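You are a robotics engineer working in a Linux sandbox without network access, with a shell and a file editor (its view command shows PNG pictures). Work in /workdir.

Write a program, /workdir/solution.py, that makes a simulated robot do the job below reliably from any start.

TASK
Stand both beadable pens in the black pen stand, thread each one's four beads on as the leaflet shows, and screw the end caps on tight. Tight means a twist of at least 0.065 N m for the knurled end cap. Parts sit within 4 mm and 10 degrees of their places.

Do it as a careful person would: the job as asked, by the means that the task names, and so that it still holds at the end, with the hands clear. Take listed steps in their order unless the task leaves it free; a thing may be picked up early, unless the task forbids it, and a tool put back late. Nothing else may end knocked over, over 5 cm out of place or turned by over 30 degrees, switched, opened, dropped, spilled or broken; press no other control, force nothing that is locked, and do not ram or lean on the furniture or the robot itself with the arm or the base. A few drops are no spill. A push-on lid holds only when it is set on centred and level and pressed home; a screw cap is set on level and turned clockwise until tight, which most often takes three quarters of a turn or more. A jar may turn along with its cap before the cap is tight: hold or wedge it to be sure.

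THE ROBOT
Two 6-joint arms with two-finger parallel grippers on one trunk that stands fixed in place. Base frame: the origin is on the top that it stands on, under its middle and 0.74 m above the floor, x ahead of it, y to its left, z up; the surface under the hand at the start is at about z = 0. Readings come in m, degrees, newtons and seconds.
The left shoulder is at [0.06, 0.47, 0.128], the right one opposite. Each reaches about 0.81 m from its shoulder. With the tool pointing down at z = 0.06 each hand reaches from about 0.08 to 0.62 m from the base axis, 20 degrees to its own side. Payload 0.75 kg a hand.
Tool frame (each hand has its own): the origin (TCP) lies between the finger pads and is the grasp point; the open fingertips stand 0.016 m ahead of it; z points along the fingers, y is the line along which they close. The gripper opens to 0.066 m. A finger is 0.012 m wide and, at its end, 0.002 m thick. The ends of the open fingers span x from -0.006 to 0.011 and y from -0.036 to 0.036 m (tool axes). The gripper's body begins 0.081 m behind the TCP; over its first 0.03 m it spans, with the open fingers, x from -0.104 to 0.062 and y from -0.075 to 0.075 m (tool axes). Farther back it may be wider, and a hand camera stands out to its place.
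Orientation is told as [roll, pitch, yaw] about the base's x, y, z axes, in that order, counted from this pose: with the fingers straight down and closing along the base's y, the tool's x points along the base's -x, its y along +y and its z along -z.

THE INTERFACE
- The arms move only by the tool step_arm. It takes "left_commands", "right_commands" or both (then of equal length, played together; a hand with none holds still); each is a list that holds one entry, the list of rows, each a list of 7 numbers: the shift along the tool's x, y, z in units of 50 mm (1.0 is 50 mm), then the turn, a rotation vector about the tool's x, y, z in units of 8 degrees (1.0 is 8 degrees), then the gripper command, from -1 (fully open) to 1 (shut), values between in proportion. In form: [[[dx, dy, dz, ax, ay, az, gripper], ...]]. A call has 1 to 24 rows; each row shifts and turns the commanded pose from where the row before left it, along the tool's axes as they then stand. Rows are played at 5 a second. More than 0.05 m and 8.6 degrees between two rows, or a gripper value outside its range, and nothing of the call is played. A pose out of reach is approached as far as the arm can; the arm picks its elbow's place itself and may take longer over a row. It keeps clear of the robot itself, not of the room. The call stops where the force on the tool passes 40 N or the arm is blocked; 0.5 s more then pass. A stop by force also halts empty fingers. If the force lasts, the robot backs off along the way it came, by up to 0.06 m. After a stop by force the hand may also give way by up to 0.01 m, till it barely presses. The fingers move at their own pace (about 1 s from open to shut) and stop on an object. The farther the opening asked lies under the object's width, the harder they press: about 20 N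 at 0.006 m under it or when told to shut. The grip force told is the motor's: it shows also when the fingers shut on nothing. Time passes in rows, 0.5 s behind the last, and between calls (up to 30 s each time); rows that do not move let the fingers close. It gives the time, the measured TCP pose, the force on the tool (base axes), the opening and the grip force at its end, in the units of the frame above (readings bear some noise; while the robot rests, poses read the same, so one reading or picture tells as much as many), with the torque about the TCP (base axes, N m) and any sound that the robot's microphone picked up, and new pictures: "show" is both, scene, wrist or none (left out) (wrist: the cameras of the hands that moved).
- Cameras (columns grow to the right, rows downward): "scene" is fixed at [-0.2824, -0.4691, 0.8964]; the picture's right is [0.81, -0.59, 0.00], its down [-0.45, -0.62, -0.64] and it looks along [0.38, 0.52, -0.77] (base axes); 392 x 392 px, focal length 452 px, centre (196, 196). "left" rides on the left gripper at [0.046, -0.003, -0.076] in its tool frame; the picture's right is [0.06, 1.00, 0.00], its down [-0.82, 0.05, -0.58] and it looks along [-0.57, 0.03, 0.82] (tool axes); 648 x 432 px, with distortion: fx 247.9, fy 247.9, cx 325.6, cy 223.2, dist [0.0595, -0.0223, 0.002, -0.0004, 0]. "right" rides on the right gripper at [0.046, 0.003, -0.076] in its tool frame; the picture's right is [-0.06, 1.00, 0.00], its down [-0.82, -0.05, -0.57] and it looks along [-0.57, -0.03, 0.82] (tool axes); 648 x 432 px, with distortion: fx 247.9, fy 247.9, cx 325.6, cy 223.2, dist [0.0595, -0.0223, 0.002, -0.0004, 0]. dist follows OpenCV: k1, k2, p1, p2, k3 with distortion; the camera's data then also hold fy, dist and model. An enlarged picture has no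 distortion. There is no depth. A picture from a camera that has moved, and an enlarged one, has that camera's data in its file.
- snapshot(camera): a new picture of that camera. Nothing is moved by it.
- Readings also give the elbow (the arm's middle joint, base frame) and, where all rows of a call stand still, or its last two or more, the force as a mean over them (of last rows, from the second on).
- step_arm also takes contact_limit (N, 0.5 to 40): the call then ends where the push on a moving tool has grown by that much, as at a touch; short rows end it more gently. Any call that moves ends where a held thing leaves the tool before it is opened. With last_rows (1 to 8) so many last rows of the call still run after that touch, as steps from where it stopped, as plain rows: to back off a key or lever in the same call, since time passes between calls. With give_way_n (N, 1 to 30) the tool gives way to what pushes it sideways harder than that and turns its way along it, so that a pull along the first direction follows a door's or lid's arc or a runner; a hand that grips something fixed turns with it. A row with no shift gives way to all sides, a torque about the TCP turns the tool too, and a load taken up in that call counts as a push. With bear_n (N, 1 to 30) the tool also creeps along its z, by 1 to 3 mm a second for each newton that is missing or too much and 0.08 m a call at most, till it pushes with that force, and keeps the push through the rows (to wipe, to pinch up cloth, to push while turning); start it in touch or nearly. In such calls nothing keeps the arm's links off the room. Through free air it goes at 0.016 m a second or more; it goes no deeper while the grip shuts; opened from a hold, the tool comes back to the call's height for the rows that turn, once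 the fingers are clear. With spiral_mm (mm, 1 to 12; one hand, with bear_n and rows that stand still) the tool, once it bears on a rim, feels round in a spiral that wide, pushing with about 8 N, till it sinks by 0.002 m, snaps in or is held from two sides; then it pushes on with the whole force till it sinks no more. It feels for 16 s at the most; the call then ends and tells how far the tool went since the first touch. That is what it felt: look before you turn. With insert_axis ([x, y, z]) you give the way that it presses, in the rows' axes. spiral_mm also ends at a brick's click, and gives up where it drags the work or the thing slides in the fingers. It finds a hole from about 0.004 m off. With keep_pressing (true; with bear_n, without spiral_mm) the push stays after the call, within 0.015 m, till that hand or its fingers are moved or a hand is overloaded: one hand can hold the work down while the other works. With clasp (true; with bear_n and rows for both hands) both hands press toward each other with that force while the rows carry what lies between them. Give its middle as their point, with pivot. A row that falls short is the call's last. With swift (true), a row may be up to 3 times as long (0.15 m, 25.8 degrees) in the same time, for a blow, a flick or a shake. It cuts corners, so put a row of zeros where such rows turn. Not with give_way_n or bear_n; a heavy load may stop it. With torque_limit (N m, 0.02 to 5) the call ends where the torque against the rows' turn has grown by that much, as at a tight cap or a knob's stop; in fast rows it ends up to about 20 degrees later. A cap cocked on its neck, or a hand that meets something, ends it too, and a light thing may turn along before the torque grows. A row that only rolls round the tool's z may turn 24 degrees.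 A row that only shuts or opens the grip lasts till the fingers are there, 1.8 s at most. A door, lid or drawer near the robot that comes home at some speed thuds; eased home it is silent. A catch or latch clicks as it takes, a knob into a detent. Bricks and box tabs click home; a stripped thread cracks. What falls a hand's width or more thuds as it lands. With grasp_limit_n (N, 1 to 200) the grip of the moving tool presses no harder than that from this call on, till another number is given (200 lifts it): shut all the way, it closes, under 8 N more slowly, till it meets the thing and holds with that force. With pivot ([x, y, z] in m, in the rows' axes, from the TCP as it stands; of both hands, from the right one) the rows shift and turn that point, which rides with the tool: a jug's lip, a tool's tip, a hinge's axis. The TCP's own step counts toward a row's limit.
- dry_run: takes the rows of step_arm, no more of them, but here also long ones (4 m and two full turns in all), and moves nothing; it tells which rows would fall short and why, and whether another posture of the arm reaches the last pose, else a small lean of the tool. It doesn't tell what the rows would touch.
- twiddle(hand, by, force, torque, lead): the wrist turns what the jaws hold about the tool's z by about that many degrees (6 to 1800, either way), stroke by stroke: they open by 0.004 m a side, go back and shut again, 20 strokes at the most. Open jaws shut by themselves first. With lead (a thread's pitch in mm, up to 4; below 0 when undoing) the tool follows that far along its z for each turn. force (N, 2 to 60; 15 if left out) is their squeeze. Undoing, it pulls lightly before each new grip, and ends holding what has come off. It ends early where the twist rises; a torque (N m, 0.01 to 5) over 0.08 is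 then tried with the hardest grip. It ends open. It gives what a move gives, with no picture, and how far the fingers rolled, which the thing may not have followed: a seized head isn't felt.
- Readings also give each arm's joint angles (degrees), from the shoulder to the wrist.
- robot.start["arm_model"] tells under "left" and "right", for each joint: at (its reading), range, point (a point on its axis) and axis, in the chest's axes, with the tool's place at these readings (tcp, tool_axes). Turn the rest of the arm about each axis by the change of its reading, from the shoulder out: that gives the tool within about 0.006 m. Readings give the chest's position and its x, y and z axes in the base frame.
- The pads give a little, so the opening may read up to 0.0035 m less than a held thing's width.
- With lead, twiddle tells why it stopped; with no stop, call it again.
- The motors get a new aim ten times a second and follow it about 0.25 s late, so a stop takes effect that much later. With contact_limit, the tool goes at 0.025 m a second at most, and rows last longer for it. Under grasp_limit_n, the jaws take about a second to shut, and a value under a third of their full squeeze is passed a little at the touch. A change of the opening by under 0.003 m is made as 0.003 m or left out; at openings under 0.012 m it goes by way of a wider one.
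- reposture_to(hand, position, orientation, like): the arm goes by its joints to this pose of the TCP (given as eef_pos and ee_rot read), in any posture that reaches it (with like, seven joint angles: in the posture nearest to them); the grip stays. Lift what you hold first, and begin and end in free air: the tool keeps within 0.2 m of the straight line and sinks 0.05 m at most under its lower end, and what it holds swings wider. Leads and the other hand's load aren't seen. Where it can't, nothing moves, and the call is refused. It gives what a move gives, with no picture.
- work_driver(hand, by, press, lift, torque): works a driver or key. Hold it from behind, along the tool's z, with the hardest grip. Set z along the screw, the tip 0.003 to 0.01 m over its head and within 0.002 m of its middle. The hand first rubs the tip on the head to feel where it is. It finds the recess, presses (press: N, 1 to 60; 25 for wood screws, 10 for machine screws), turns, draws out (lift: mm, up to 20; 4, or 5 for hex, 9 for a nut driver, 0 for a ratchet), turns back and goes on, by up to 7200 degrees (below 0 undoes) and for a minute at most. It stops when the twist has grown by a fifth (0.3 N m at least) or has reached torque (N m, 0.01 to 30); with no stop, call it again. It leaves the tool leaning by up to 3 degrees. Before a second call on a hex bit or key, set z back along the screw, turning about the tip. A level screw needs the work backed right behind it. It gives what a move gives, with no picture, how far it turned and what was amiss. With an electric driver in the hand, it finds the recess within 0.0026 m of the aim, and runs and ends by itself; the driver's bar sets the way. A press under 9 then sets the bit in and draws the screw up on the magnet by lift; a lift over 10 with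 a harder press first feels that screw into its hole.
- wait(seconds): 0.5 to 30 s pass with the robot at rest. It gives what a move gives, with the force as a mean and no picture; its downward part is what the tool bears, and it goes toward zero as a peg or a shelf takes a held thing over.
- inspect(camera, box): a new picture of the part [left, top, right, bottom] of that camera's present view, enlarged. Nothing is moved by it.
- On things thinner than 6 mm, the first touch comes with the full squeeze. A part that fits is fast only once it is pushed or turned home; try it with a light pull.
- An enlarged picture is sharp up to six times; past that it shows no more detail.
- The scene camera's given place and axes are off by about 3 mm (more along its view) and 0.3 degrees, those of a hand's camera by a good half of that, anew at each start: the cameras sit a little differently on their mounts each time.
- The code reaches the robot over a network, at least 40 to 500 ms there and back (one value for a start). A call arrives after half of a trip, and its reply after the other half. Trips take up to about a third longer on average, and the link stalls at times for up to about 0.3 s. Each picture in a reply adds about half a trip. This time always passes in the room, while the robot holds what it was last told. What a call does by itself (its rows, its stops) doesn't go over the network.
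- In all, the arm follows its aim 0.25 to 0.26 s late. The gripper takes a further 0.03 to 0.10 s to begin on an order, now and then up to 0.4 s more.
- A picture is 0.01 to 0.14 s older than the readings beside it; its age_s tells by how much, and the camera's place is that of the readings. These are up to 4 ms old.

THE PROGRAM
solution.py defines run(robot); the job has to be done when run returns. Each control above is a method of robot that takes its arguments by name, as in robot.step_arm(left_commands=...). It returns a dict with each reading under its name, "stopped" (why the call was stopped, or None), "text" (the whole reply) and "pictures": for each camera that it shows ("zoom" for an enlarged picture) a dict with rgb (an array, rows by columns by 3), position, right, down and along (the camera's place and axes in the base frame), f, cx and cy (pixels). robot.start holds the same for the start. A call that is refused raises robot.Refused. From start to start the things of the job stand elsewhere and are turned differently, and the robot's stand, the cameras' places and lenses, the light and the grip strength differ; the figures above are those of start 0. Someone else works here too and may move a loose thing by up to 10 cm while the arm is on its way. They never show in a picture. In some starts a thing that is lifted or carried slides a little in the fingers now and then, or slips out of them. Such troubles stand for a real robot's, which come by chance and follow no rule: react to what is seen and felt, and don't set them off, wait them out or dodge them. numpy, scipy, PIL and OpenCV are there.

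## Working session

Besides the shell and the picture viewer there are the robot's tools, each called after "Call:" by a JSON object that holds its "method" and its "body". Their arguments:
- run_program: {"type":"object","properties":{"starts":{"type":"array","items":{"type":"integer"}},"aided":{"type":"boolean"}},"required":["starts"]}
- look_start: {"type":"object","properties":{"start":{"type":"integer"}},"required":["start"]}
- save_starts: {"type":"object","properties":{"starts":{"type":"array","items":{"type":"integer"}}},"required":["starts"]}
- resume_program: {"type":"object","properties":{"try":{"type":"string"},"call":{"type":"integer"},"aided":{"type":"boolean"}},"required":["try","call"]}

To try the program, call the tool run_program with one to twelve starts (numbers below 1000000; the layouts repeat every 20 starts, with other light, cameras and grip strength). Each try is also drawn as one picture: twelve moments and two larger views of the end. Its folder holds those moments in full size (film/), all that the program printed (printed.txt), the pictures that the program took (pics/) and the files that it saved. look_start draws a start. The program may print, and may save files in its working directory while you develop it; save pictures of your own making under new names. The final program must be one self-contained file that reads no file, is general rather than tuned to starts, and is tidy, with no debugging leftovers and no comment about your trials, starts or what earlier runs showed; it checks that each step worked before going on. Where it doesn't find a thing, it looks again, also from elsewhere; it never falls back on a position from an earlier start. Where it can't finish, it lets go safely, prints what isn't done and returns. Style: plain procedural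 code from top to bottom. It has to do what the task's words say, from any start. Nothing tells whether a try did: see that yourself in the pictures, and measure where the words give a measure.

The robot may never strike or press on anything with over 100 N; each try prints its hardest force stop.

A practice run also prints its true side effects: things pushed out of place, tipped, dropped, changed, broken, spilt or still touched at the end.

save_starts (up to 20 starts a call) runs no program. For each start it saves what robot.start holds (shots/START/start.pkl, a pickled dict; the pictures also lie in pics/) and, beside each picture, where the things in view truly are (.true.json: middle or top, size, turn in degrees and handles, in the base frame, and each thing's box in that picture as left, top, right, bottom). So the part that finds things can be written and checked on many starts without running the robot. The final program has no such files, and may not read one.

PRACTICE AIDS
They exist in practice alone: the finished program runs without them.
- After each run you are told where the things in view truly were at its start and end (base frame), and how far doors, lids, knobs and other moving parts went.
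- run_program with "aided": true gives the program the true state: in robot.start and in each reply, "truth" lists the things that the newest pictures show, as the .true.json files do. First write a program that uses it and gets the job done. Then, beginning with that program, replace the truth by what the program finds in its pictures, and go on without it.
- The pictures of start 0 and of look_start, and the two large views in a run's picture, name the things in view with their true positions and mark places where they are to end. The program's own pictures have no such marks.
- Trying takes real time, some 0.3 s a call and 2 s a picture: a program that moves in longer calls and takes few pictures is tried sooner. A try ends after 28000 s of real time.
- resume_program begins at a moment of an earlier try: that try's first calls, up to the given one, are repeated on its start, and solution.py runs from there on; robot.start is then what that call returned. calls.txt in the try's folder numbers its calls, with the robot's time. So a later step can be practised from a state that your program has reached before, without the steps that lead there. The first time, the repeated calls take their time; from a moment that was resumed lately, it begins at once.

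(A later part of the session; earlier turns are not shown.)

```bash
cd /workdir/dev; wc -l src/*.py harness.py; cat build.sh; cat src/10_core.py
```

```text
  237 src/10_core.py
  342 src/20_vision.py
  241 src/30_plan.py
  121 src/40_calibrate.py
  377 src/50_find.py
  246 src/60_handle.py
  119 src/70_mount.py
   82 src/75_screw.py
   94 src/80_run.py
   32 harness.py
 1891 total
cd /workdir/dev; cat src/*.py $1 harness.py > ../solution.py; python3 lint.py ../solution.py
import cv2
import numpy as np
from scipy.spatial.transform import Rotation

rad, deg = np.radians, np.degrees
X, Y, Z = np.eye(3)
MM = 0.001

# Geometry. A pose is a pair (position, rotation matrix).

DOWN = np.diag([-1.0, 1.0, -1.0])


def norm(v):
    return np.sqrt(np.square(v).sum(-1))


def unit(v):
    return v / (norm(v)[..., None] + 1e-12)


def turn(vector):
    return cv2.Rodrigues(np.asarray(vector, float))[0]


def turn_of(R):
    return Rotation.from_matrix(R).as_rotvec()


def turn_between(a, b):
    """The least turn that takes direction a to direction b."""
    pivot = np.cross(a, b) + 1e-9 * X
    return turn(unit(pivot) * np.arctan2(norm(pivot), a @ b))


def angle_between(a, b):
    return deg(np.arccos(np.clip(a @ b, -1, 1)))


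def compose(a, b):
    return a[0] + a[1] @ b[0], a[1] @ b[1]


def inverse(pose):
    return -pose[1].T @ pose[0], pose[1].T


def shifted(pose, shift):
    return pose[0] + shift, pose[1]


def changed(pose, change):
    return pose[0] + change[:3], turn(change[3:]) @ pose[1]


def change_between(a, b):
    return np.r_[b[0] - a[0], turn_of(b[1] @ a[1].T)]


def spread(pose, points):
    return pose[0] + points @ pose[1].T


def level_pose(x, y, z, yaw):
    return np.array([x, y, z]), turn(Z * yaw)


def tool_turn(yaw, pitch):
    """The tool's rotation; with both angles at 0 degrees the fingers point down."""
    return turn(Z * rad(yaw)) @ turn(Y * rad(pitch)) @ DOWN


# Arms. Joint angles are the read ones: waist, shoulder, elbow, forearm roll, wrist pitch, wrist roll.

JOINTS = [0, 1, 3, 4, 5, 6]
FLANGE = np.array([[0.0, 0, 1], [0, 1, 0], [-1, 0, 0]])
CRANK = np.arctan(0.2)
SAG = rad([0, 2.15, 2.15, 5.8, 2.7, 0])  # per metre of the hand's lever about the joint
FRICTION = rad([0.25, 0.1, 0.1, 0.04, 0.02, 0.3])
FULL_OPENING = 66 * MM


def new_arm(robot, name):
    """An arm as it is drawn; the calibration later moves its base and sets its offsets."""
    model = robot.start["arm_model"][name]
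    points = np.array(model["point"])
    side = -np.sign(model["axis"][0][2])
    signs = np.array([-side, 1, 1, -side, 1, -side])
    drawn = {"base": (points[1] + robot.start["chest position"], np.eye(3)), "offset": np.zeros(6),
             "lengths": norm(np.diff([*points[1::2], model["tcp"]], axis=0))}
    arm = {**drawn, "drawn": drawn, "name": name, "side": side, "lead": np.zeros((2, 6)), "grip": -1.0, "load": None, "parked": False,
           "errors": np.zeros(15), "greys": [], "limits": np.sort(rad(model["range"])[JOINTS] * signs[:, None])}
    take_readings(arm, robot.start)
    drawn["camera"] = compose(inverse(pose_at(drawn, arm["q"])), camera_of(robot.start["pictures"][name]))
    arm["camera"] = arm["mount"] = drawn["camera"]
    return arm


def links(arm, q):
    """The tool's pose, and for each joint a point on its axis and that axis."""
    (shoulder, base), (upper, lower, hand), q = arm["base"], arm["lengths"], q + arm["offset"]
    waist = base @ turn(Z * q[0])
    elbow = shoulder + waist @ turn(Y * (q[1] + CRANK)) @ Z * upper
    fore = waist @ turn(Y * (q[1] + q[2] - np.pi / 2))
    wrist = elbow + fore[:, 0] * lower
    rolled = fore @ turn(X * q[3])
    R = rolled @ turn(Y * q[4]) @ turn(X * q[5]) @ FLANGE
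    axes = np.array([base[:, 2], waist[:, 1], waist[:, 1], fore[:, 0], rolled[:, 1], R[:, 2]])
    pivots = np.array([shoulder, shoulder, elbow, wrist, wrist, wrist])
    return (wrist + R[:, 2] * hand, R), pivots, axes


def pose_at(arm, q):
    return links(arm, q)[0]


def tool_pose(arm):
    return pose_at(arm, arm["q"])


def joints_for(arm, pose):
    """Joint angles for a pose of the tool; out of reach the elbow comes out straight."""
    p, R = compose(inverse(arm["base"]), pose)
    a, b, hand = arm["lengths"]
    reach = p - R[:, 2] * hand
    d = norm(reach)
    inner = np.arccos(np.clip([(a * a + d * d - b * b) / (2 * a * d), (a * a + b * b - d * d) / (2 * a * b)], -1, 1))
    waist = np.arctan2(reach[1], reach[0])
    shoulder = np.arctan2(norm(reach[:2]), reach[2]) - inner[0] - CRANK
    elbow = np.pi - inner[1] + CRANK
    M = (turn(Z * waist) @ turn(Y * (shoulder + elbow - np.pi / 2))).T @ R @ FLANGE.T
    wrist = np.arctan2(M[1, 0], -M[2, 0]), np.arccos(np.clip(M[0, 0], -1, 1)), np.arctan2(M[0, 1], M[0, 2])
    return np.array([waist, shoulder, elbow, *wrist]) - arm["offset"]


def take_readings(arm, reply):
    name = arm["name"]
    R = Rotation.from_euler("xyz", reply[name + "_ee_rot"], degrees=True).as_matrix() @ DOWN
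    arm["q"] = joints_for(arm["drawn"], (np.array(reply[name + "_eef_pos"]), R))
    arm["width"], arm["reply"] = reply[name + "_grip_width"], reply


def fix_aim(robot, arm):
    """Rows count from the commanded pose, which no reading tells; this makes it the pose that was last read."""
    name, reply = arm["name"], arm["reply"]
    arm["aim"] = arm["q"]
    take_readings(arm, robot.reposture_to(hand=name, position=reply[name + "_eef_pos"], orientation=reply[name + "_ee_rot"],
                                          like=reply[name + "_joint angles"]))


def play(robot, arm, aims, **options):
    """Sends the aims as rows; gives why they were stopped, or None."""
    poses = [pose_at(arm["drawn"], q) for q in [arm["aim"], *aims]]
    moves = [compose(inverse(a), b) for a, b in zip(poses, poses[1:])]
    rows = [[*map(float, p / 0.05), *map(float, deg(turn_of(R)) / 8), arm["grip"]] for p, R in moves]
    arm["aim"] = aims[-1]
    for first in range(0, len(rows), 24):
        reply = robot.step_arm(**{arm["name"] + "_commands": [rows[first:first + 24]]}, **options)
        take_readings(arm, reply)
        if reply["stopped"] or "out of reach" in reply["text"]:
            arm["aim"] = arm["q"]
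            return reply["stopped"] or "out of reach"
    return None


def steps_between(arm, a, b, stride):
    """Even steps from joint angles a to b, each short enough for one row."""
    count = 1
    while True:
        path = np.linspace(a, b, count + 1)
        poses = [pose_at(arm, q) for q in path]
        changes = np.array([change_between(u, v) for u, v in zip(poses, poses[1:])])
        excess = max(norm(changes[:, :3]).max() / stride, norm(changes[:, 3:]).max() / rad(8))
        if excess <= 1:
            return list(path[1:])
        count = max(count + 1, int(count * excess))


def aim_for(arm, q, way):
    """The aim that brings the joints, each turning its way, to rest at q: it leads by what gravity and friction take."""
    (_, R), pivots, axes = links(arm, q)
    sag = SAG * np.cross(axes, pivots[5] + 0.1 * R[:, 2] - pivots)[:, 2]
    return q + sag + arm["lead"][0] + way * (FRICTION + 0.55 * np.abs(sag) + arm["lead"][1])


def drive(robot, arm, stations, stride=0.035):
    """Moves through joint angles and learns from what the joints fell short; gives why it was stopped, or None."""
    aims = [arm["aim"]]
    for before, q in zip([arm["q"], *stations], stations):
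        way = np.sign(q - before) * (np.abs(q - before) > rad(0.05))
        aims += steps_between(arm, aims[-1], aim_for(arm, q, way), stride)
    stopped = play(robot, arm, aims[1:])
    if not stopped and push_on(arm) < 4:
        short = np.clip(q - arm["q"], -rad(0.5), rad(0.5)) * np.abs(way)
        arm["lead"] = np.clip(arm["lead"] + 0.14 * np.array([short, short * way]), -rad(0.6), rad(0.6))
    return stopped


def push_on(arm):
    """The upward force on the tool."""
    return arm["reply"][arm["name"] + "_force"][2]


def line_between(arm, start, goal):
    change = change_between(start, goal)
    count = int(norm(change[:3]) / 0.025) + 1
    return [joints_for(arm, changed(start, change * (k + 1) / count)) for k in range(count)]


def slide(robot, arm, goal, stride=0.02):
    """Moves the tool to a pose along a straight line."""
    return drive(robot, arm, line_between(arm, tool_pose(arm), goal), stride)


def trim(robot, arm, point, target, within, within_height, tries=10):
    """Brings a point of the tool onto a target near by. Each joint that turns adds its own error, so only the wrist
    turns and, for the height, the shoulder or the elbow. Gives what is left when it is there or held up."""
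    for attempt in range(tries + 1):
        (p, R), pivots, axes = links(arm, arm["q"])
        error = target - (p + R @ point)
        level = bool(abs(error[2]) < within_height)
        note("trim", error, push_on(arm))
        if attempt == tries or (level and norm(error[:2]) < within) or (attempt and push_on(arm) > 5.5):
            return error
        sweeps, options = np.cross(axes, p + R @ point - pivots), []
        for used in [[1, 3, 4], [2, 3, 4]] + [[3, 4]] * level:
            turns = np.zeros(6)
            turns[used] = np.linalg.lstsq(sweeps[used].T, error, rcond=None)[0]
            options.append((norm(turns @ axes) + 5 * norm((turns @ sweeps - error)[:2]) + 0.01 * len(used), turns))
        turns = min(options, key=lambda option: option[0])[1]
        if drive(robot, arm, [arm["q"] + turns / max(1, np.abs(turns).max() / rad(4))], 0.008):
            return target - spread(tool_pose(arm), point)


def set_opening(robot, arm, opening, **options):
    arm["grip"] = float(1 - 2 * opening / FULL_OPENING)
    return play(robot, arm, [arm["aim"]], **options)
```

```bash
cd /workdir/dev; cat src/20_vision.py
```

```text
# Shapes, given in mm. A shape is a list of convex solids along its own z axis. Each has corners, which give its
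# outline, and faces, whose borders show as edges from the side that sees them run anticlockwise.

def ring(radius, height, sides):
    angles = (np.arange(sides) + 0.5) * 2 * np.pi / sides
    return np.c_[radius * np.cos(angles), radius * np.sin(angles), np.full(sides, height)] * MM


def solid(corners, faces=()):
    normals = [np.cross(face[1] - face[0], face[2] - face[1]) for face in faces]
    borders = [[a, b, normal] for face, normal in zip(faces, normals) for a, b in zip(face, np.roll(face, -1, 0))]
    return {"corners": np.vstack(corners), "borders": np.reshape(borders, (-1, 3, 3))}


def facets(rings):
    return [np.array([low[k - 1], low[k], high[k], high[k - 1]]) for low, high in zip(rings, rings[1:]) for k in range(len(low))]


def lathe(profile, top=(), bottom=(), sides=32):
    """A turned solid from (radius, height) pairs, with circles of the given radii on its ends."""
    rings = [ring(r, h, sides) for r, h in profile]
    ends = [ring(r, profile[-1][1], sides) for r in top] + [ring(r, profile[0][1], sides)[::-1] for r in bottom]
    return solid(rings, ends + (facets(rings) if sides < 12 else []))


def rectangle(length, width, height, x=0, y=0):
    return (np.array([[1, 1, 0], [-1, 1, 0], [-1, -1, 0], [1, -1, 0]]) * [length, width, 0] / 2 + [x, y, height]) * MM


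def both_sides(finger, opening):
    return [(finger + Y * opening / 2) * [1, side, 1] for side in (-1, 1)]


def lifted(part, height):
    return {"corners": part["corners"] + Z * height, "borders": part["borders"] + np.outer([1, 1, 0], Z * height)}


MAT = [solid([rectangle(175.2, 155.2, 5), rectangle(175.2, 155.2, 6)])]
FACETED = [(5.45, -7), (9, -2.95), (9, 2.95), (5.45, 7)]
SHAPES = {
    "round": [lathe([(9 * np.cos(a), 9 * np.sin(a)) for a in np.linspace(-1.095, 1.095, 13)], (4.5, 3.45), (4.5, 3.45))],
    "faceted": [lathe(FACETED, (3.4,), (3.4,), 8)],
    "spacer": [lathe([(6.5, -4), (7.5, -2.9), (7.5, 2.9), (6.5, 4)], (6.5, 3.45), (6.5, 3.45))],
    "cap": [lathe([(6.5, -7), (7, -6.4), (7, 6.4), (6.5, 7)], (6.5,), (6.5,))],
    "pen": [lathe([(9, 0), (9.5, 0.5), (9.5, 2.5), (9, 3)], (9,), (9,)), lathe([(6, 3), (6, 32.5), (5.5, 33)], (5.7,)),
            lathe([(2, 33), (2, 95), (1, 96)])],
}
KNURLED = [{**SHAPES["cap"][0], "borders": np.vstack([SHAPES["cap"][0]["borders"],
                                                     np.stack([ring(7, -5.5, 14), ring(7, 5.5, 14), ring(1, 0, 14)], 1)])}]
PEN_FOOT = [lathe([(1, -40), (1, -34)]), lathe([(1.5, -34), (7.6, -26.5), (7.6, 0)], sides=4)]
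STAND = [solid([rectangle(56, 140, 0), rectangle(56, 140, 48)],
               [rectangle(56, 140, 48), rectangle(11.4, 11.4, 48, 0, 40), rectangle(11.4, 11.4, 48, 0, -40)])]
LEAFLET = [solid([rectangle(0, 420, 0), rectangle(0, 420, 265, 96.5)])]
FINGERTIP = np.array([[x, y, 16] for x in (8, -2) for y in (0, 1.5)] +
                     [[x, y, -14] for x in (15.5, -10.5) for y in (1.4, 7.7)]) * MM
FINGER = np.array([[8, 0, 16], [8, 1.5, 16], [-2, 0, 16], [-2, 1.5, 16], [30, 23, -54], [31, 4, -60],
                   [-26, 4, -69], [-26, 23, -60], [25, 25, -80], [-21, 4, -80]]) * MM


# Pictures. A view is one undistorted picture with the place of its camera.

def camera_of(picture):
    axes = np.stack([picture["right"], picture["down"], picture["along"]], 1)
    return np.array(picture["position"]), Rotation.from_matrix(axes).as_matrix()


def placed(view):
    """Sets the view's camera by its arm's present calibration, and marks what the fingers hide."""
    view["tool"] = pose_at(view["arm"], view["q"])
    view["camera"] = compose(view["tool"], view["arm"]["camera"])
    view["hidden"] = np.zeros(view["rgb"].shape[:2], np.uint8)
    for finger in both_sides(FINGER, view["width"]):
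        blot(view, view["hidden"], spread(view["tool"], finger), 0.6 * MM)
    return view


def view_of(arm, picture):
    drawn = arm["drawn"]
    q = joints_for(drawn, compose(camera_of(picture), inverse(drawn["camera"])))
    return placed({"arm": arm, "q": q, "width": arm["width"], "rgb": picture["rgb"], "f": picture["f"],
                   "centre": np.array([picture["cx"], picture["cy"]]) - 0.5})


def look(robot, arm, points=None, margin=0.0):
    """A new view from the hand's camera, enlarged to show the points and a margin round them."""
    lens = robot.start["pictures"][arm["name"]]
    size = np.array(lens["rgb"].shape[1::-1])
    corner, box = np.zeros(2), size
    if points is not None:
        p, R = compose(tool_pose(arm), arm["camera"])
        ahead = (np.atleast_2d(points) - p) @ R
        depths = np.maximum(ahead[:, 2:], 0.02)
        pixels = lens["f"] * ahead[:, :2] / depths + [lens["cx"], lens["cy"]]
        border = lens["f"] * margin * norm(ahead)[:, None] / depths ** 2
        low, high = np.clip((pixels - border).min(0), 0, size), np.clip((pixels + border).max(0), 0, size)
        box = size * np.clip(((high - low) / size).max(), 1 / 6, 1)
        corner = np.clip((low + high - box) / 2, 0, size - box)
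    reply = robot.inspect(camera=arm["name"], box=[int(v) for v in (*corner, *(corner + box))])
    return view_of(arm, reply["pictures"]["zoom"])


def past_load(view):
    """The view with what the hand holds marked as hiding."""
    load, hidden = view["arm"]["load"], view["hidden"].copy()
    for part in shape_of(load) if load else []:
        blot(view, hidden, spread(compose(view["tool"], load["in_hand"]), part["corners"]), 1.5 * MM)
    return {**view, "hidden": hidden}


def project(view, points):
    ahead = (points - view["camera"][0]) @ view["camera"][1]
    return view["f"] * ahead[..., :2] / np.maximum(ahead[..., 2:], 5 * MM) + view["centre"]


def pixels_per_metre(view, point):
    return view["f"] / norm(point - view["camera"][0])


def blot(view, mask, points, margin):
    """Marks where a convex solid, grown by the margin, shows in the picture."""
    outline = cv2.convexHull(np.round(project(view, points)).astype(np.int32))
    cv2.fillConvexPoly(mask, outline, 1)
    cv2.polylines(mask, [outline], True, 1, 1 + min(int(2 * margin * pixels_per_metre(view, points.mean(0))), 300))


def sample(image, pixels):
    pixels = pixels.astype(np.float32)
    return cv2.remap(image, pixels[..., 0], pixels[..., 1], cv2.INTER_LINEAR, borderMode=cv2.BORDER_REPLICATE)


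def in_sight(view, pixels):
    hidden = view["hidden"]
    size = np.array(hidden.shape[::-1])
    column, row = np.moveaxis(np.clip(pixels, 0, size - 1).astype(int), -1, 0)
    return ((pixels > 3) & (pixels < size - 4)).all(-1) & (hidden[row, column] == 0)


def along_lines(view, starts, ends, step):
    """Points at even steps in the picture along straight lines, with their pixels and the normals there."""
    ways = project(view, ends) - project(view, starts)
    run = np.r_[0, np.cumsum(np.minimum(norm(ways), 100 * step))]
    marks = np.arange(0.3 * step, run[-1], step)
    line = np.searchsorted(run, marks) - 1
    points = starts[line] + (ends - starts)[line] * ((marks - run[line]) / np.diff(run)[line])[:, None]
    return points, project(view, points), unit(ways[line, ::-1]) * [1, -1]


def edges_of(view, shape, pose, step):
    """Where the shape's edges should show: points, their pixels and the normals there."""
    eye = (view["camera"][0] - pose[0]) @ pose[1]
    found, nearer = [], []
    for part in sorted(shape, key=lambda part: abs(part["corners"][:, 2].mean() - eye[2])):
        corners, borders = spread(pose, part["corners"]), part["borders"]
        pixels = project(view, corners).astype(np.float32)
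        order = cv2.convexHull(pixels, returnPoints=False)[:, 0]
        borders = borders[((eye - borders[:, 0]) * borders[:, 2]).sum(1) > 0]
        outer = along_lines(view, corners[order], corners[np.roll(order, 1)], step)
        inner = along_lines(view, spread(pose, borders[:, 0]), spread(pose, borders[:, 1]), step)
        for edges, keep in ((outer, np.ones(len(outer[0]), bool)), (inner, inside_by(inner[1], pixels[order]) > 1)):
            for outline in nearer:
                keep &= inside_by(edges[1], outline) < -1
            found.append([values[keep] for values in edges])
        nearer.append(pixels[order])
    return [np.vstack(values) for values in zip(*found)]


def inside_by(pixels, outline):
    """How many pixels deep each point lies inside a convex outline."""
    inward = unit(np.roll(outline, -1, 0) - outline)[:, ::-1] * [-1, 1]
    return (pixels @ inward.T - (outline * inward).sum(1)).min(1)


def nearest_edges(image, pixels, normals, reach, grain):
    """For each point, how far along its normal the likeliest edge lies, and how strong that is."""
    places = np.linspace(-reach - grain, reach + grain, 2 * int(np.clip(2 * reach / grain, 4, 40)) + 5)
    line = pixels[:, None] + normals[:, None] * places[:, None]
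    across, aside = normals[:, None] * grain, normals[:, None, ::-1] * [1, -1] * grain
    slope = sum(sample(image, line + across + k * aside) - sample(image, line - across + k * aside) for k in (-1.5, 0, 1.5))
    drift = sample(image, line + aside) - sample(image, line - aside)
    strength = norm(slope) / 3
    inner = strength[:, 1:-1]
    peaks = (inner >= strength[:, :-2]) & (inner > strength[:, 2:]) & (norm(drift)[:, 1:-1] < inner)
    best = (peaks * np.sqrt(inner) * np.exp(-0.7 * (places[1:-1] / reach) ** 2)).argmax(1)
    before, top, after = (strength[np.arange(len(best)), best + k] for k in range(3))
    between = 0.5 * (before - after) / np.minimum(before - 2 * top + after, -1e-6)
    return places[best + 1] + np.clip(between, -1, 1) * (places[1] - places[0]), top * peaks.any(1)


def fit(views, shape, guess, doubt, reach):
    """Lays a shape onto the edges in the views. Doubt (m and rad, in base axes) tells how far the guess may be
    off; edges are sought within the reach. Gives the pose, the share of edges found and the information matrix."""
    pose, prior = guess, np.diag(1 / np.square(doubt))
    images = [cv2.GaussianBlur(view["rgb"].astype(np.float32), (0, 0), 0.8) for view in views]
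    for shrink in (1, 0.8, 0.6, 0.45, 0.3, 0.2, 0.12, 0.08):
        rows, misses, strengths, widths = [], [], [], []
        for view, image in zip(views, images):
            scale = pixels_per_metre(view, pose[0])
            points, pixels, normals = edges_of(view, shape, pose, 6)
            seen = in_sight(view, pixels)
            points, pixels, normals = points[seen], pixels[seen], normals[seen]
            if len(points) < 8:
                continue
            width = max(reach * scale * shrink, 2.0)
            miss, strength = nearest_edges(image, pixels, normals, width, max(1.0, width / 12))
            p, R = view["camera"]
            pull = np.c_[normals * view["f"], -((pixels - view["centre"]) * normals).sum(1)] @ R.T
            pull /= ((points - p) @ R[:, 2])[:, None]
            rows.append(np.c_[pull, np.cross(points - pose[0], pull)])
            misses.append(miss)
            strengths.append(strength)
            widths.append(np.full(len(miss), width))
        if not rows:
            return guess, 0.0, prior
        rows, misses, strengths, widths = (np.concatenate(part) for part in (rows, misses, strengths, widths))
        trust = np.clip(strengths / 10 - 0.3, 0, 1) / (0.5 * widths) ** 2
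        step = np.zeros(6)
        for _ in range(5):
            weights = trust / (1 + ((misses - rows @ step) / (0.35 * widths)) ** 2) ** 2
            information = rows.T @ (rows * weights[:, None])
            step = np.linalg.solve(information + prior, rows.T @ (weights * misses) - prior @ change_between(guess, pose))
        pose = changed(pose, step)
    return pose, np.mean((np.abs(misses - rows @ step) < 1.2) & (strengths > 5)), information + prior


# The table seen from above

def table_grid(centre, size, cell, height):
    x, y = (centre[k] + np.arange(-size[k] / 2, size[k] / 2, cell) for k in (0, 1))
    return np.stack([*np.meshgrid(x, y), np.full((len(y), len(x)), height)], -1)


def woodiness(view):
    """1 where the picture shows bare wood, 0 where it shows something grey, black or white."""
    warmth = cv2.GaussianBlur(view["rgb"][..., 0].astype(np.float32) - view["rgb"][..., 2], (0, 0), 1)
    return np.clip(warmth / (0.5 * np.percentile(warmth[view["hidden"] == 0], 85) + 1e-6) - 0.4, 0, 1)


def find_rectangle(views, size, height, centre, extent, yaws, open_side=False):
    """The level rectangle of that size that stands out best from the wood round it, and by how much (0 to 1).
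    With open_side, its side toward +x is not looked for."""
    cell, band = 2 * MM, 8 * MM
    grid = table_grid(centre, np.add(extent, norm(np.array(size)) + 2 * band), cell, height)
    wood = np.full(grid.shape[:2], -1, np.float32)
    for view in views:
        pixels = project(view, grid)
        wood = np.maximum(wood, np.where(in_sight(view, pixels), sample(woodiness(view), pixels), -1))
    wood = np.where(wood < 0, 0, wood - 0.5).astype(np.float32)
    half = int((norm(np.array(size)) / 2 + band) / cell)
    patch = table_grid([0, 0], [(2 * half + 0.5) * cell] * 2, cell, 0)
    patch -= patch[half, half]
    best = 0.0, None
    for yaw in yaws:
        local = (patch @ turn(Z * yaw))[..., :2]
        beyond = (np.abs(local) - np.array(size) / 2).max(-1)
        template = np.sign(beyond) * (np.abs(beyond) < band) * ((local[..., 0] < 0) | (not open_side))
        scores = cv2.matchTemplate(wood, template.astype(np.float32), cv2.TM_CCORR) * 2 / np.abs(template).sum()
        _, score, _, (column, row) = cv2.minMaxLoc(scores)
        if score > best[0]:
            best = score, level_pose(*grid[row + half, column + half, :2], 0, yaw)
    return best[1], best[0]


# Small parts seen from near by

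PATCH_SCALE, PATCH_HALF, PATCH_PLAY = 3000, 48, 11
AXES = np.array([[np.sin(tilt) * np.cos(way), np.sin(tilt) * np.sin(way), np.cos(tilt)] for tilt in rad(np.arange(0, 91, 6))
                 for way in np.linspace(0, 2 * np.pi, int(60 * np.sin(tilt)) + 1, endpoint=False)])


def edge_ways(image, grain):
    """The way of the edges at each pixel, as a complex number of twice their normal's angle; short where they are weak."""
    down, right = np.gradient(20 * np.sqrt(image + 10), axis=(0, 1))
    energy = cv2.GaussianBlur((down ** 2 + right ** 2).mean(-1), (0, 0), 1.2)
    return ((right + 1j * down) ** 2).mean(-1) / (energy + grain)


def patch_of(view, point):
    """The view turned to look straight at the point, at a fixed scale, with the ways of its edges."""
    p, R = view["camera"]
    patch = {"camera": (p, turn_between(R[:, 2], unit(point - p)) @ R), "f": PATCH_SCALE * norm(point - p), "centre": PATCH_HALF}
    steps = (np.arange(2 * PATCH_HALF + 1) - PATCH_HALF) / PATCH_SCALE
    pixels = project(view, point + np.stack(np.meshgrid(steps, steps), -1) @ patch["camera"][1][:, :2].T)
    blur = max(0.5, 0.5 * pixels_per_metre(view, point) / PATCH_SCALE)
    patch["rgb"] = sample(cv2.GaussianBlur(view["rgb"].astype(np.float32), (0, 0), blur), pixels)
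    patch["seen"] = in_sight(view, pixels)
    ways = edge_ways(patch["rgb"], 4) * patch["seen"]
    patch["ways"] = np.stack([cv2.GaussianBlur(part.astype(np.float32), (0, 0), 0.6) for part in (ways.real, ways.imag)])
    return patch


def seek(views, shape, guesses, reach, doubt):
    """The best fit of a shape near some guesses, each shifted by up to the reach (mm along x, y and z), with the
    share of its edges that was found."""
    shifts = np.stack(np.meshgrid(*[np.arange(-r, r + 1) * MM for r in reach]), -1).reshape(-1, 3)
    scores = np.zeros((len(guesses), len(shifts))) - 0.3 * norm(shifts) / MM
    for view in views:
        scale = pixels_per_metre(view, guesses[0][0]) * MM
        ways = edge_ways(cv2.GaussianBlur(view["rgb"].astype(np.float32), (0, 0), 0.2 * scale), 36 / scale ** 2)
        ways = (ways * (view["hidden"] == 0)).astype(np.complex64)[..., None].view(np.float32)
        ways = cv2.GaussianBlur(ways, (0, 0), 0.4 * scale)
        for row, guess in zip(scores, guesses):
            points, pixels, normals = edges_of(view, shape, guess, 1.5 * scale)
            moves = project(view, guess[0] + shifts) - project(view, guess[0])
            nearness = norm(guess[0] - view["camera"][0]) / norm(points - view["camera"][0])
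            wanted = ((normals @ [1, 1j]) ** 2 * in_sight(view, pixels))[:, None].view(float)
            row += np.einsum("ijk,jk", sample(ways, pixels + moves[:, None] * nearness[:, None]), wanted)
    fits = []
    for k in np.argsort(-scores.max(1))[:3]:
        rough = fit(views, shape, shifted(guesses[k], shifts[scores[k].argmax()]), doubt, 2.5 * MM)[0]
        fits.append(fit(views, shape, rough, doubt, 1.2 * MM)[:2])
    return max(fits, key=lambda option: option[1])


def match_shape(patch, form, axes, firm=np.zeros(3)):
    """For each axis, how well the form's edges match the patch, and the pose in which they do. Along the firm
    direction it is known to be in the patch's middle."""
    p, R = patch["camera"]
    middle, side = p + R[:, 2] * patch["f"] / PATCH_SCALE, 2 * PATCH_PLAY + 1
    shape = KNURLED if form == "cap" else SHAPES[form]
    windows = np.lib.stride_tricks.sliding_window_view(patch["ways"], (side, side), (1, 2))
    windows = np.moveaxis(windows, 0, 2).reshape(*windows.shape[1:3], 2, -1)
    slants, ways = np.round(deg(np.arccos(np.clip(axes @ R[:, 2], -1, 1))) / 4) * 4, np.arctan2(axes @ R[:, 1], axes @ R[:, 0])
    shifts = (np.indices((side, side)).reshape(2, -1).T[:, ::-1] - PATCH_PLAY) @ R[:, :2].T / PATCH_SCALE
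    astray = 10 * np.maximum(np.abs(shifts @ firm) / MM - 1.2, 0)
    scores, poses = np.full(len(axes), -np.inf), [None] * len(axes)
    for slant in np.unique(slants):
        for spin in (0, 11, 22.5, 34) if form == "faceted" else (0,):
            turned = turn(Y * rad(slant)) @ turn(Z * rad(spin))
            _, pixels, normals = edges_of(patch, shape, (middle, R @ turned), 3)
            places, normals = (pixels - PATCH_HALF) @ [1, 1j], (normals @ [1, 1j]) ** 2
            for k in np.flatnonzero(slants == slant):
                at = places * np.exp(1j * ways[k]) + (PATCH_HALF - PATCH_PLAY + 0.5) * (1 + 1j)
                row, column = at.imag.astype(int), at.real.astype(int)
                wanted = (normals * np.exp(2j * ways[k])).astype(np.complex64).view(np.float32).reshape(-1, 2)
                match = np.einsum("ij,ijk", wanted, windows[row, column]) - astray
                down, right = divmod(match.argmax(), side)
                score = match.max() - 0.15 * patch["seen"][row + down, column + right].sum()
                if score > scores[k]:
                    scores[k], poses[k] = score, (middle + shifts[match.argmax()], R @ turn(Z * ways[k]) @ turned)
    return scores, poses
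```

```bash
cd /workdir/dev; cat src/30_plan.py src/40_calibrate.py
```

```text
# Keeping clear. The arm is a set of balls, and all else a set of rounded boxes.

HAND_BODY = np.array([[x, y, -100, 29] for x in (-8, 6) for y in range(-57, 58, 19)] +
                     [[50, 0, -83, 22], [-42, 0, -120, 29], [-80, 0, -127, 40], [0, 0, -145, 48], [0, 0, -195, 50]]) * MM
PEN_BALLS = np.array([[0, 0, z, 9.5 if z == 0 else 6] for z in range(-36, 97, 6)]) * MM
PINS = [(-60, -52), (-60, 0), (-60, 52), (-10, -26), (-10, 26)]
LEAFLET_LEAN = rad(20)
TABLE = level_pose(0, 0, 0, 0)


def hand_balls(opening):
    back = np.array([1, 3, 6, 10, 16, 24, 34, 46, 61, 78]) * MM
    r = np.minimum(1.5 * MM + 0.22 * back, 20 * MM) / 2
    across = (-2 * MM - 0.28 * back + r, 3 * MM - 0.02 * back, 8 * MM + 0.26 * back - r)
    fingers = [np.c_[x, side * (opening / 2 + 0.05 * back + r), 16 * MM - back, r + 0.04 * back] for x in across for side in (-1, 1)]
    return np.vstack([*fingers, HAND_BODY])


def moved_balls(pose, balls):
    return np.c_[spread(pose, balls[:, :3]), balls[:, 3]]


def laden_balls(arm):
    balls, load = hand_balls(arm["width"]), arm["load"]
    if not load:
        return balls
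    return np.vstack([balls, moved_balls(load["in_hand"], PEN_BALLS if load["form"] == "pen" else np.array([[0, 0, 0, 9 * MM]]))])


def box_on(pose, middle, size, rounding=0.0):
    return spread(pose, np.multiply(middle, MM)), pose[1], np.multiply(size, MM / 2), rounding * MM


def workplace(world):
    return np.mean([board[0] for board in world["boards"].values()], 0)


def floors(world):
    """The boxes that loose things can lie on."""
    boxes = [box_on(TABLE, [0, 0, -500], [4000, 4000, 1000])]
    boxes += [box_on(board, [0, 0, 0], [180, 160, 12]) for board in world["boards"].values()]
    boxes += [box_on(board, [58, 0, 25], [33, 33, 50]) for board in world["boards"].values()]
    return boxes + ([box_on(world["stand"], [0, 0, 24], [56, 140, 48])] if world["stand"] else [])


def fixtures(world):
    """The scene camera's mast, the arms' feet and the leaflet, or the room that the leaflet may take."""
    boxes = [box_on(TABLE, [0, 0, 10], [0, 0, 40], 58), box_on((X * 0.02, turn(Y * rad(-18))), [0, 0, 300], [0, 0, 600], 34)]
    boxes += [box_on(TABLE, arm["base"][0] * [1000, 1000, 0], [100, 100, 0], 55) for arm in world["arms"]]
    if not world["leaflet"]:
        return boxes + [box_on(TABLE, [480, 0, 140], [500, 800, 280])]
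    face = compose(world["leaflet"], (np.zeros(3), turn(Y * LEAFLET_LEAN)))
    return boxes + [box_on(face, [0, 0, 142], [0, 430, 284], 6), box_on(world["leaflet"], [150, 0, 135], [100, 430, 270])]


def boxes_of(thing):
    if thing["pose"] is None:
        return []
    if thing["form"] == "pen":
        return [box_on(thing["pose"], [0, 0, 50], [0, 0, 92], 9.5), box_on(thing["pose"], [0, 0, -17], [0, 0, 34], 6)]
    return [box_on(thing["pose"], [0, 0, 0], [0, 0, 0], 9)]


def pins(world):
    return [box_on(board, [x, y, 6], [0, 0, 11], 1.8) for board in world["boards"].values() for x, y in PINS]


def obstacles(world, without=None):
    """All that the arms must not touch, the walls included, but for one thing."""
    boxes = floors(world) + fixtures(world) + pins(world)
    boxes += [box_on(TABLE, [0, side * 1080, 0], [4000, 1000, 4000]) for side in (-1, 1)]
    boxes += [box_on(board, [940, 0, 0], [1000, 4000, 4000]) for board in world["boards"].values()]
    boxes += [box for thing in world["pens"] + world["parts"] if thing is not without for box in boxes_of(thing)]
    return stacked(boxes)


def stacked(boxes):
    return [np.array(values) for values in zip(*boxes)]


def gaps(balls, boxes):
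    """How far each ball is from each box."""
    middles, turns, halves, roundings = boxes
    beyond = np.abs((balls[:, :3] - middles[:, None]) @ turns) - halves[:, None]
    return (norm(np.maximum(beyond, 0)) + np.minimum(beyond.max(-1), 0) - roundings[:, None] - balls[:, 3]).T


def floor_under(world, points):
    height = np.zeros(np.shape(points)[:-1])
    for middle, R, half, _ in floors(world):
        height = np.maximum(height, (middle[2] + half[2]) * (np.abs((points - middle) @ R) < half)[..., :2].all(-1))
    return height


def clearance(arm, q, balls, boxes):
    """The least gap between the arm at these joint angles and the boxes, or between its hand and its upper arm."""
    pose, (_, shoulder, elbow, wrist, _, _), _ = links(arm, q)
    hand = moved_balls(pose, balls)
    limbs = np.c_[np.vstack([np.linspace(wrist, elbow, 6)[1:], [0.75 * elbow + 0.25 * shoulder]]), np.full(6, 0.045)]
    upper_arm = np.vstack([np.linspace(shoulder, elbow, 5), [shoulder - Z * 0.07]])
    return min(gaps(np.vstack([hand, limbs]), boxes).min(), (norm(hand[:, :3] - upper_arm[:, None]) - hand[:, 3]).min() - 0.09)


def strain(arm, q):
    """0 for an easy posture, growing toward the joints' limits, infinite at them."""
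    low, high = arm["limits"].T.copy()
    low[2:5], high[3] = rad([22, -80, 22]), rad(80)
    low[0], high[0] = np.sort(rad([-55, 130]) * -arm["side"])
    room = deg(np.minimum(q - low, high - q))
    return np.inf if room.min() < 4 else float(np.square(np.maximum(1 - room / 25, 0)).sum())


def trouble(arm, poses, balls, boxes):
    """How awkward it is to go through poses that end near things; infinite where it can't be done. Brushing something
    is the last resort."""
    joints = [joints_for(arm, pose) for pose in poses]
    worst = max(strain(arm, q) for q in joints)
    if worst == np.inf or np.ptp(joints, axis=0).max() > 2:
        return np.inf
    room = np.array([clearance(arm, q, balls, boxes) for q in joints]) / MM
    brushing = 0 if room.min() > 0.7 else 8 - 3 * room.min() if room.min() > -2.5 else np.inf
    return worst + 2 * max(1 - room[:-1].min() / 7, 0) ** 2 + brushing


def holding(point, target, R):
    """The tool's pose that has a point of the tool at the target."""
    return target - R @ point, R


# Getting about

def raised(arm, q, height, least_reach=0.2):
    """The posture with the tool lifted to a height, drawn in or put out as far as the reach asks."""
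    p, R = pose_at(arm, q)
    if p[2] >= height:
        return q
    behind = arm["base"][0] + R[:, 2] * arm["lengths"][2]
    wrist = np.r_[p[:2], height] - behind
    flat = norm(wrist[:2])
    wrist[:2] *= np.clip(flat, least_reach, np.sqrt(max(0.585 ** 2 - wrist[2] ** 2, 0.04))) / flat
    lifted = joints_for(arm, (behind + wrist, R))
    lifted[5] = q[5] + (lifted[5] - q[5] + np.pi) % (2 * np.pi) - np.pi
    return np.clip(lifted, arm["limits"][:, 0] + rad(4), arm["limits"][:, 1] - rad(4))


def way_between(arm, start, end, advance):
    """The lowest plain way from one posture to another, or else one where two trees of random postures meet; or None.
    advance tells how far the arm gets from one posture toward another."""
    for height in (0, 0.05, 0.08, 0.12, 0.17, 0.22, 0.27, 0.33):
        for reach in (0.2, 0.28):
            way = [start, raised(arm, start, height, reach), raised(arm, end, height, reach), end]
            if all(advance(a, b) is b for a, b in zip(way, way[1:])):
                return way
    low, high = np.sort([start, end], 0) + rad([[-20, -35, -25, -25, -25, -60], [20, 5, 25, 25, 25, 60]])
    trees, random = ([[start]], [[end]]), np.random.default_rng(0)
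    for count in range(300):
        target = random.uniform(low, high)
        if strain(arm, target) == np.inf:
            continue
        for tree in trees[::1 if count % 2 else -1]:
            branch = min(tree, key=lambda branch: norm(branch[-1] - target))
            target = advance(branch[-1], target)
            tree.append(branch + [target])
        if trees[0][-1][-1] is trees[1][-1][-1]:
            way, rest = [start], trees[0][-1][1:] + trees[1][-1][-2::-1]
            while rest:
                k = next((k for k in range(len(rest) - 1, 0, -1) if advance(way[-1], rest[k]) is rest[k]), 0)
                way, rest = way + [rest[k]], rest[k + 1:]
            return way
    return None


def travel(robot, world, arm, goal):
    """Takes the tool to a pose by a way that keeps clear; gives why it was stopped, or None."""
    start, end = arm["q"], joints_for(arm, goal)
    boxes, balls = obstacles(world), laden_balls(arm)
    ends = [(q, clearance(arm, q, balls, boxes)) for q in (start, end)]

    def advance(a, b):
        for q in steps_between(arm, a, b, 0.012):
            if clearance(arm, q, balls, boxes) + slack < min(0.02, *(gap + 0.06 * np.abs(q - at).max() for at, gap in ends)):
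                return a
            a = q
        return b

    for slack in (3 * MM, 8 * MM, 14 * MM):
        way = way_between(arm, start, end, advance)
        note("way", slack, way)
        if way:
            break
    else:
        return "no clear way"
    for before, q in zip(way, way[1:]):
        if np.abs(q - before).max() > 1e-6:
            stopped = drive(robot, arm, [q], 0.025 if arm["load"] else 0.04)
            if stopped:
                return stopped
    return None


def park(robot, world, arm):
    if not arm["parked"]:
        arm["parked"] = not travel(robot, world, arm, (arm["base"][0] + [0.2, 0, 0.18], DOWN))


def employ(robot, world, arm):
    """Gets the other arm out of this one's way."""
    for other in world["arms"]:
        if other is not arm:
            park(robot, world, other)
    arm["parked"] = False
    return arm


def nearer_arm(world, point):
    return min(world["arms"], key=lambda arm: norm(arm["base"][0] - point))


def go_and_face(robot, world, arm, point, distance, dislike):
    """Takes the hand's camera to where it sees a point just over the fingertips, from about that distance.
    dislike rates each direction from the point to the camera, with its joint angles. Tells whether it got there."""
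    if not arm["load"] and arm["grip"] > -1:
        set_opening(robot, arm, FULL_OPENING)
    boxes, balls, options = obstacles(world), laden_balls(arm), []
    for farther in (1, 1.2):
        sighted = arm["camera"][0] + unit(Z - X * (0.22 if arm["load"] else 0.36)) * distance * farther
        for pitch in range(-30, 46, 15):
            for yaw in range(-180, 180, 20):
                pose = holding(sighted, point, tool_turn(yaw, pitch))
                q, way = joints_for(arm, pose), unit(spread(pose, arm["camera"][0]) - point)
                options.append((dislike(way, q) + strain(arm, q) + farther + 0.15 * norm(q - arm["q"]), pose, q, way))
    tries = 0
    for cost, pose, q, way in sorted(options, key=lambda option: option[0]):
        sightline = np.c_[point + np.outer(np.arange(0.03, 0.15, 0.01), way), np.full(12, 7 * MM)]
        if cost < np.inf and tries < 3 and clearance(arm, q, balls, boxes) > 0.015 and gaps(sightline, boxes).min() > 0:
            tries += 1
            if not travel(robot, world, arm, pose):
                return True
    return False


# Calibration. The fingertips tell how each camera sits on its hand, and the boards' mats how far each arm's
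# readings are off.

MAT_SIZE = 0.176, 0.156
# How far off these may be: the six joints' readings, the base's place and turn, the camera's turn about the TCP.
ARM_DOUBT = np.r_[rad([0.8, 0.5, 0.8, 2.5, 2.5, 3]), np.array([7, 3, 3]) * MM, rad([0.5, 0.5, 0.001, 0.25, 0.25, 0.001])]


def sight_fingers(arm, views):
    """Sets the camera's place on the hand so that the fingertips show where they are; tells whether they did."""
    hand = np.zeros(3), np.eye(3)
    shape = [solid([tip]) for tip in both_sides(FINGERTIP, arm["width"])]
    views = [{**view, "camera": arm["drawn"]["camera"], "hidden": 0 * view["hidden"]} for view in views]
    pose, share, _ = fit(views, shape, hand, [3 * MM] * 3 + [0.002] * 3, 6 * MM)
    if share > 0.45:
        arm["camera"] = arm["mount"] = compose(inverse(pose), arm["drawn"]["camera"])
    return share > 0.45


def sight_mat(world, view, name, centre, extent):
    """Finds a board's mat in a view and keeps the sighting for the calibration."""
    guess, score = find_rectangle([view], MAT_SIZE, 6 * MM, centre, extent, rad(np.arange(-30, 31, 3)))
    if score < 0.25:
        return
    pose, share, information = fit([view], MAT, guess, [0.03] * 3 + [0.1] * 3, 12 * MM)
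    if share > 0.7 and in_sight(view, project(view, spread(pose, MAT[0]["corners"]))).sum() >= 6:
        errors = np.linalg.inv(information) + np.diag(np.r_[[0.6 * MM] * 3, [0.003] * 3] ** 2)
        world["sightings"].append({"view": view, "board": name, "pose": compose(inverse(view["camera"]), pose),
                                   "weight": np.linalg.cholesky(np.linalg.inv(errors)).T})
        world["boards"].setdefault(name, guess)
        mat = project(view, spread(pose, table_grid([0, 0], (0.14, 0.12), 5 * MM, 6 * MM)))
        view["arm"]["greys"].append(np.median(sample(view["rgb"], mat)[in_sight(view, mat)], 0))
        solve_calibration(world)


def follow_board(world, view, point, extent=0.0):
    """Sets the pose of the board by a point anew, if the view shows it about where it was or within an extent of that.
    Gives where the view shows the mat's spot under the point, or None."""
    name, board = min(world["boards"].items(), key=lambda item: norm(item[1][0] - point))
    guess, score = board, 1
    if extent:
        guess, score = find_rectangle([view], MAT_SIZE, 6 * MM, board[0], (extent, extent), rad(np.arange(-30, 31, 3)))
    pose, share, _ = fit([view], MAT, guess if score > 0.35 else board, [4 * MM] * 3 + [0.02] * 3, 8 * MM)
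    note("board", name, board, pose, share, score)
    if share < 0.6:
        return None
    world["boards"][name] = level_pose(*pose[0][:2], 0, turn_of(pose[1])[2])
    return spread(pose, spread(inverse(board), point * [1, 1, 0]))


def solve_calibration(world):
    """Sets the arms' errors and the boards' places so that all sightings agree."""
    arms, boards, doubt = world["arms"], world["boards"], np.tile(ARM_DOUBT, 2)
    for _ in range(4):
        errors = np.concatenate([arm["errors"] for arm in arms])
        rows, misses = [np.eye(30, 30 + 3 * len(boards)) / doubt[:, None]], [errors / doubt]
        for sighting in world["sightings"]:
            arm, name = sighting["view"]["arm"], sighting["board"]
            tool, pivots, axes = links(arm, sighting["view"]["q"])
            seen = compose(compose(tool, arm["camera"]), sighting["pose"])
            axes = np.vstack([axes, np.eye(3), tool[1].T])
            sweeps = np.cross(axes, seen[0] - np.vstack([pivots, [pivots[0]] * 3, [tool[0]] * 3]))
            row, first = np.zeros((6, rows[0].shape[1])), 15 * (arm is arms[1])
            row[:, first:first + 15] = np.insert(np.c_[sweeps, axes], 6, np.eye(3, 6), 0).T
            row[[0, 1, 5], 30 + 3 * list(boards).index(name) + np.arange(3)] = -1
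            miss = sighting["weight"] @ change_between(boards[name], seen)
            trust = (1 + miss @ miss / 16) ** -0.25
            rows.append(trust * sighting["weight"] @ row)
            misses.append(trust * miss)
        step = -np.linalg.lstsq(np.vstack(rows), np.concatenate(misses), rcond=1e-12)[0]
        for arm, values in zip(arms, (errors + step[:30]).reshape(2, 15)):
            arm.update(errors=values, offset=values[:6], base=changed(arm["drawn"]["base"], values[6:12]),
                       camera=compose((np.zeros(3), turn(values[12:])), arm["mount"]))
        for name, (x, y, yaw) in zip(list(boards), step[30:].reshape(-1, 3)):
            boards[name] = changed(boards[name], np.array([x, y, 0, 0, 0, yaw]))


def find_leaflet(world, views):
    guess, score = find_rectangle(views, (0.06, 0.42), 0, workplace(world) + X * 0.25, (0.36, 0.3), rad(np.arange(-30, 31, 2)), True)
    if score > 0.12:
        world["leaflet"] = fit(views, LEAFLET, shifted(guess, guess[1] @ X * -0.03), [0.01, 0.02, MM, 0.003, 0.003, 0.05], 12 * MM)[0]


def view_board(robot, world, arm, name, distance):
    """Sights a board from a posture unlike those that this arm has sighted from."""
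    taken = [sighting["view"]["q"] for sighting in world["sightings"] if sighting["view"]["arm"] is arm] + [arm["q"]]
    board = world["boards"][name]
    if go_and_face(robot, world, arm, board[0], distance, lambda way, q: -norm((taken - q) * [2, 1.5, 1.5, 1.5, 1.5, 0.5]).min()):
        view = look(robot, arm, board[0], 0.16)
        sight_mat(world, view, name, board[0], (0.12, 0.12))
        return [view]
    return []


def calibrate(robot, world):
    """Finds the boards and the leaflet and sets both arms right; gives the views taken, or None if it failed."""
    views = []
    for arm in world["arms"]:
        employ(robot, world, arm)
        for x, y in ((0.2, 0.19), (0.12, 0.12), (0.28, 0.26), (0.12, 0.26), (0.28, 0.12)):
            centre = np.array([x, y * arm["side"], 0])
            if go_and_face(robot, world, arm, centre, 0.44, lambda way, q: -4 * way[2]):
                fingers = sight_fingers(arm, [look(robot, arm, spread(tool_pose(arm), Z * 0.012), 0.028)])
                views.append(look(robot, arm))
                if fingers:
                    sight_mat(world, views[-1], arm["name"], centre, (0.36, 0.34))
            if arm["name"] in world["boards"]:
                break
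        else:
            return None
    find_leaflet(world, views)
    for arm, other in (world["arms"][::-1], world["arms"]):
        employ(robot, world, arm)
        for name, distance in [(arm["name"], 0.4)] * 2 + [(other["name"], 0.4)] * 2 + [(arm["name"], 0.3)] * 3:
            views += view_board(robot, world, arm, name, distance)
    views = [placed(view) for view in views]
    find_leaflet(world, views)
    counts = [sum(sighting["view"]["arm"] is arm for sighting in world["sightings"]) for arm in world["arms"]]
    return views if world["leaflet"] and min(counts) >= 4 else None
```

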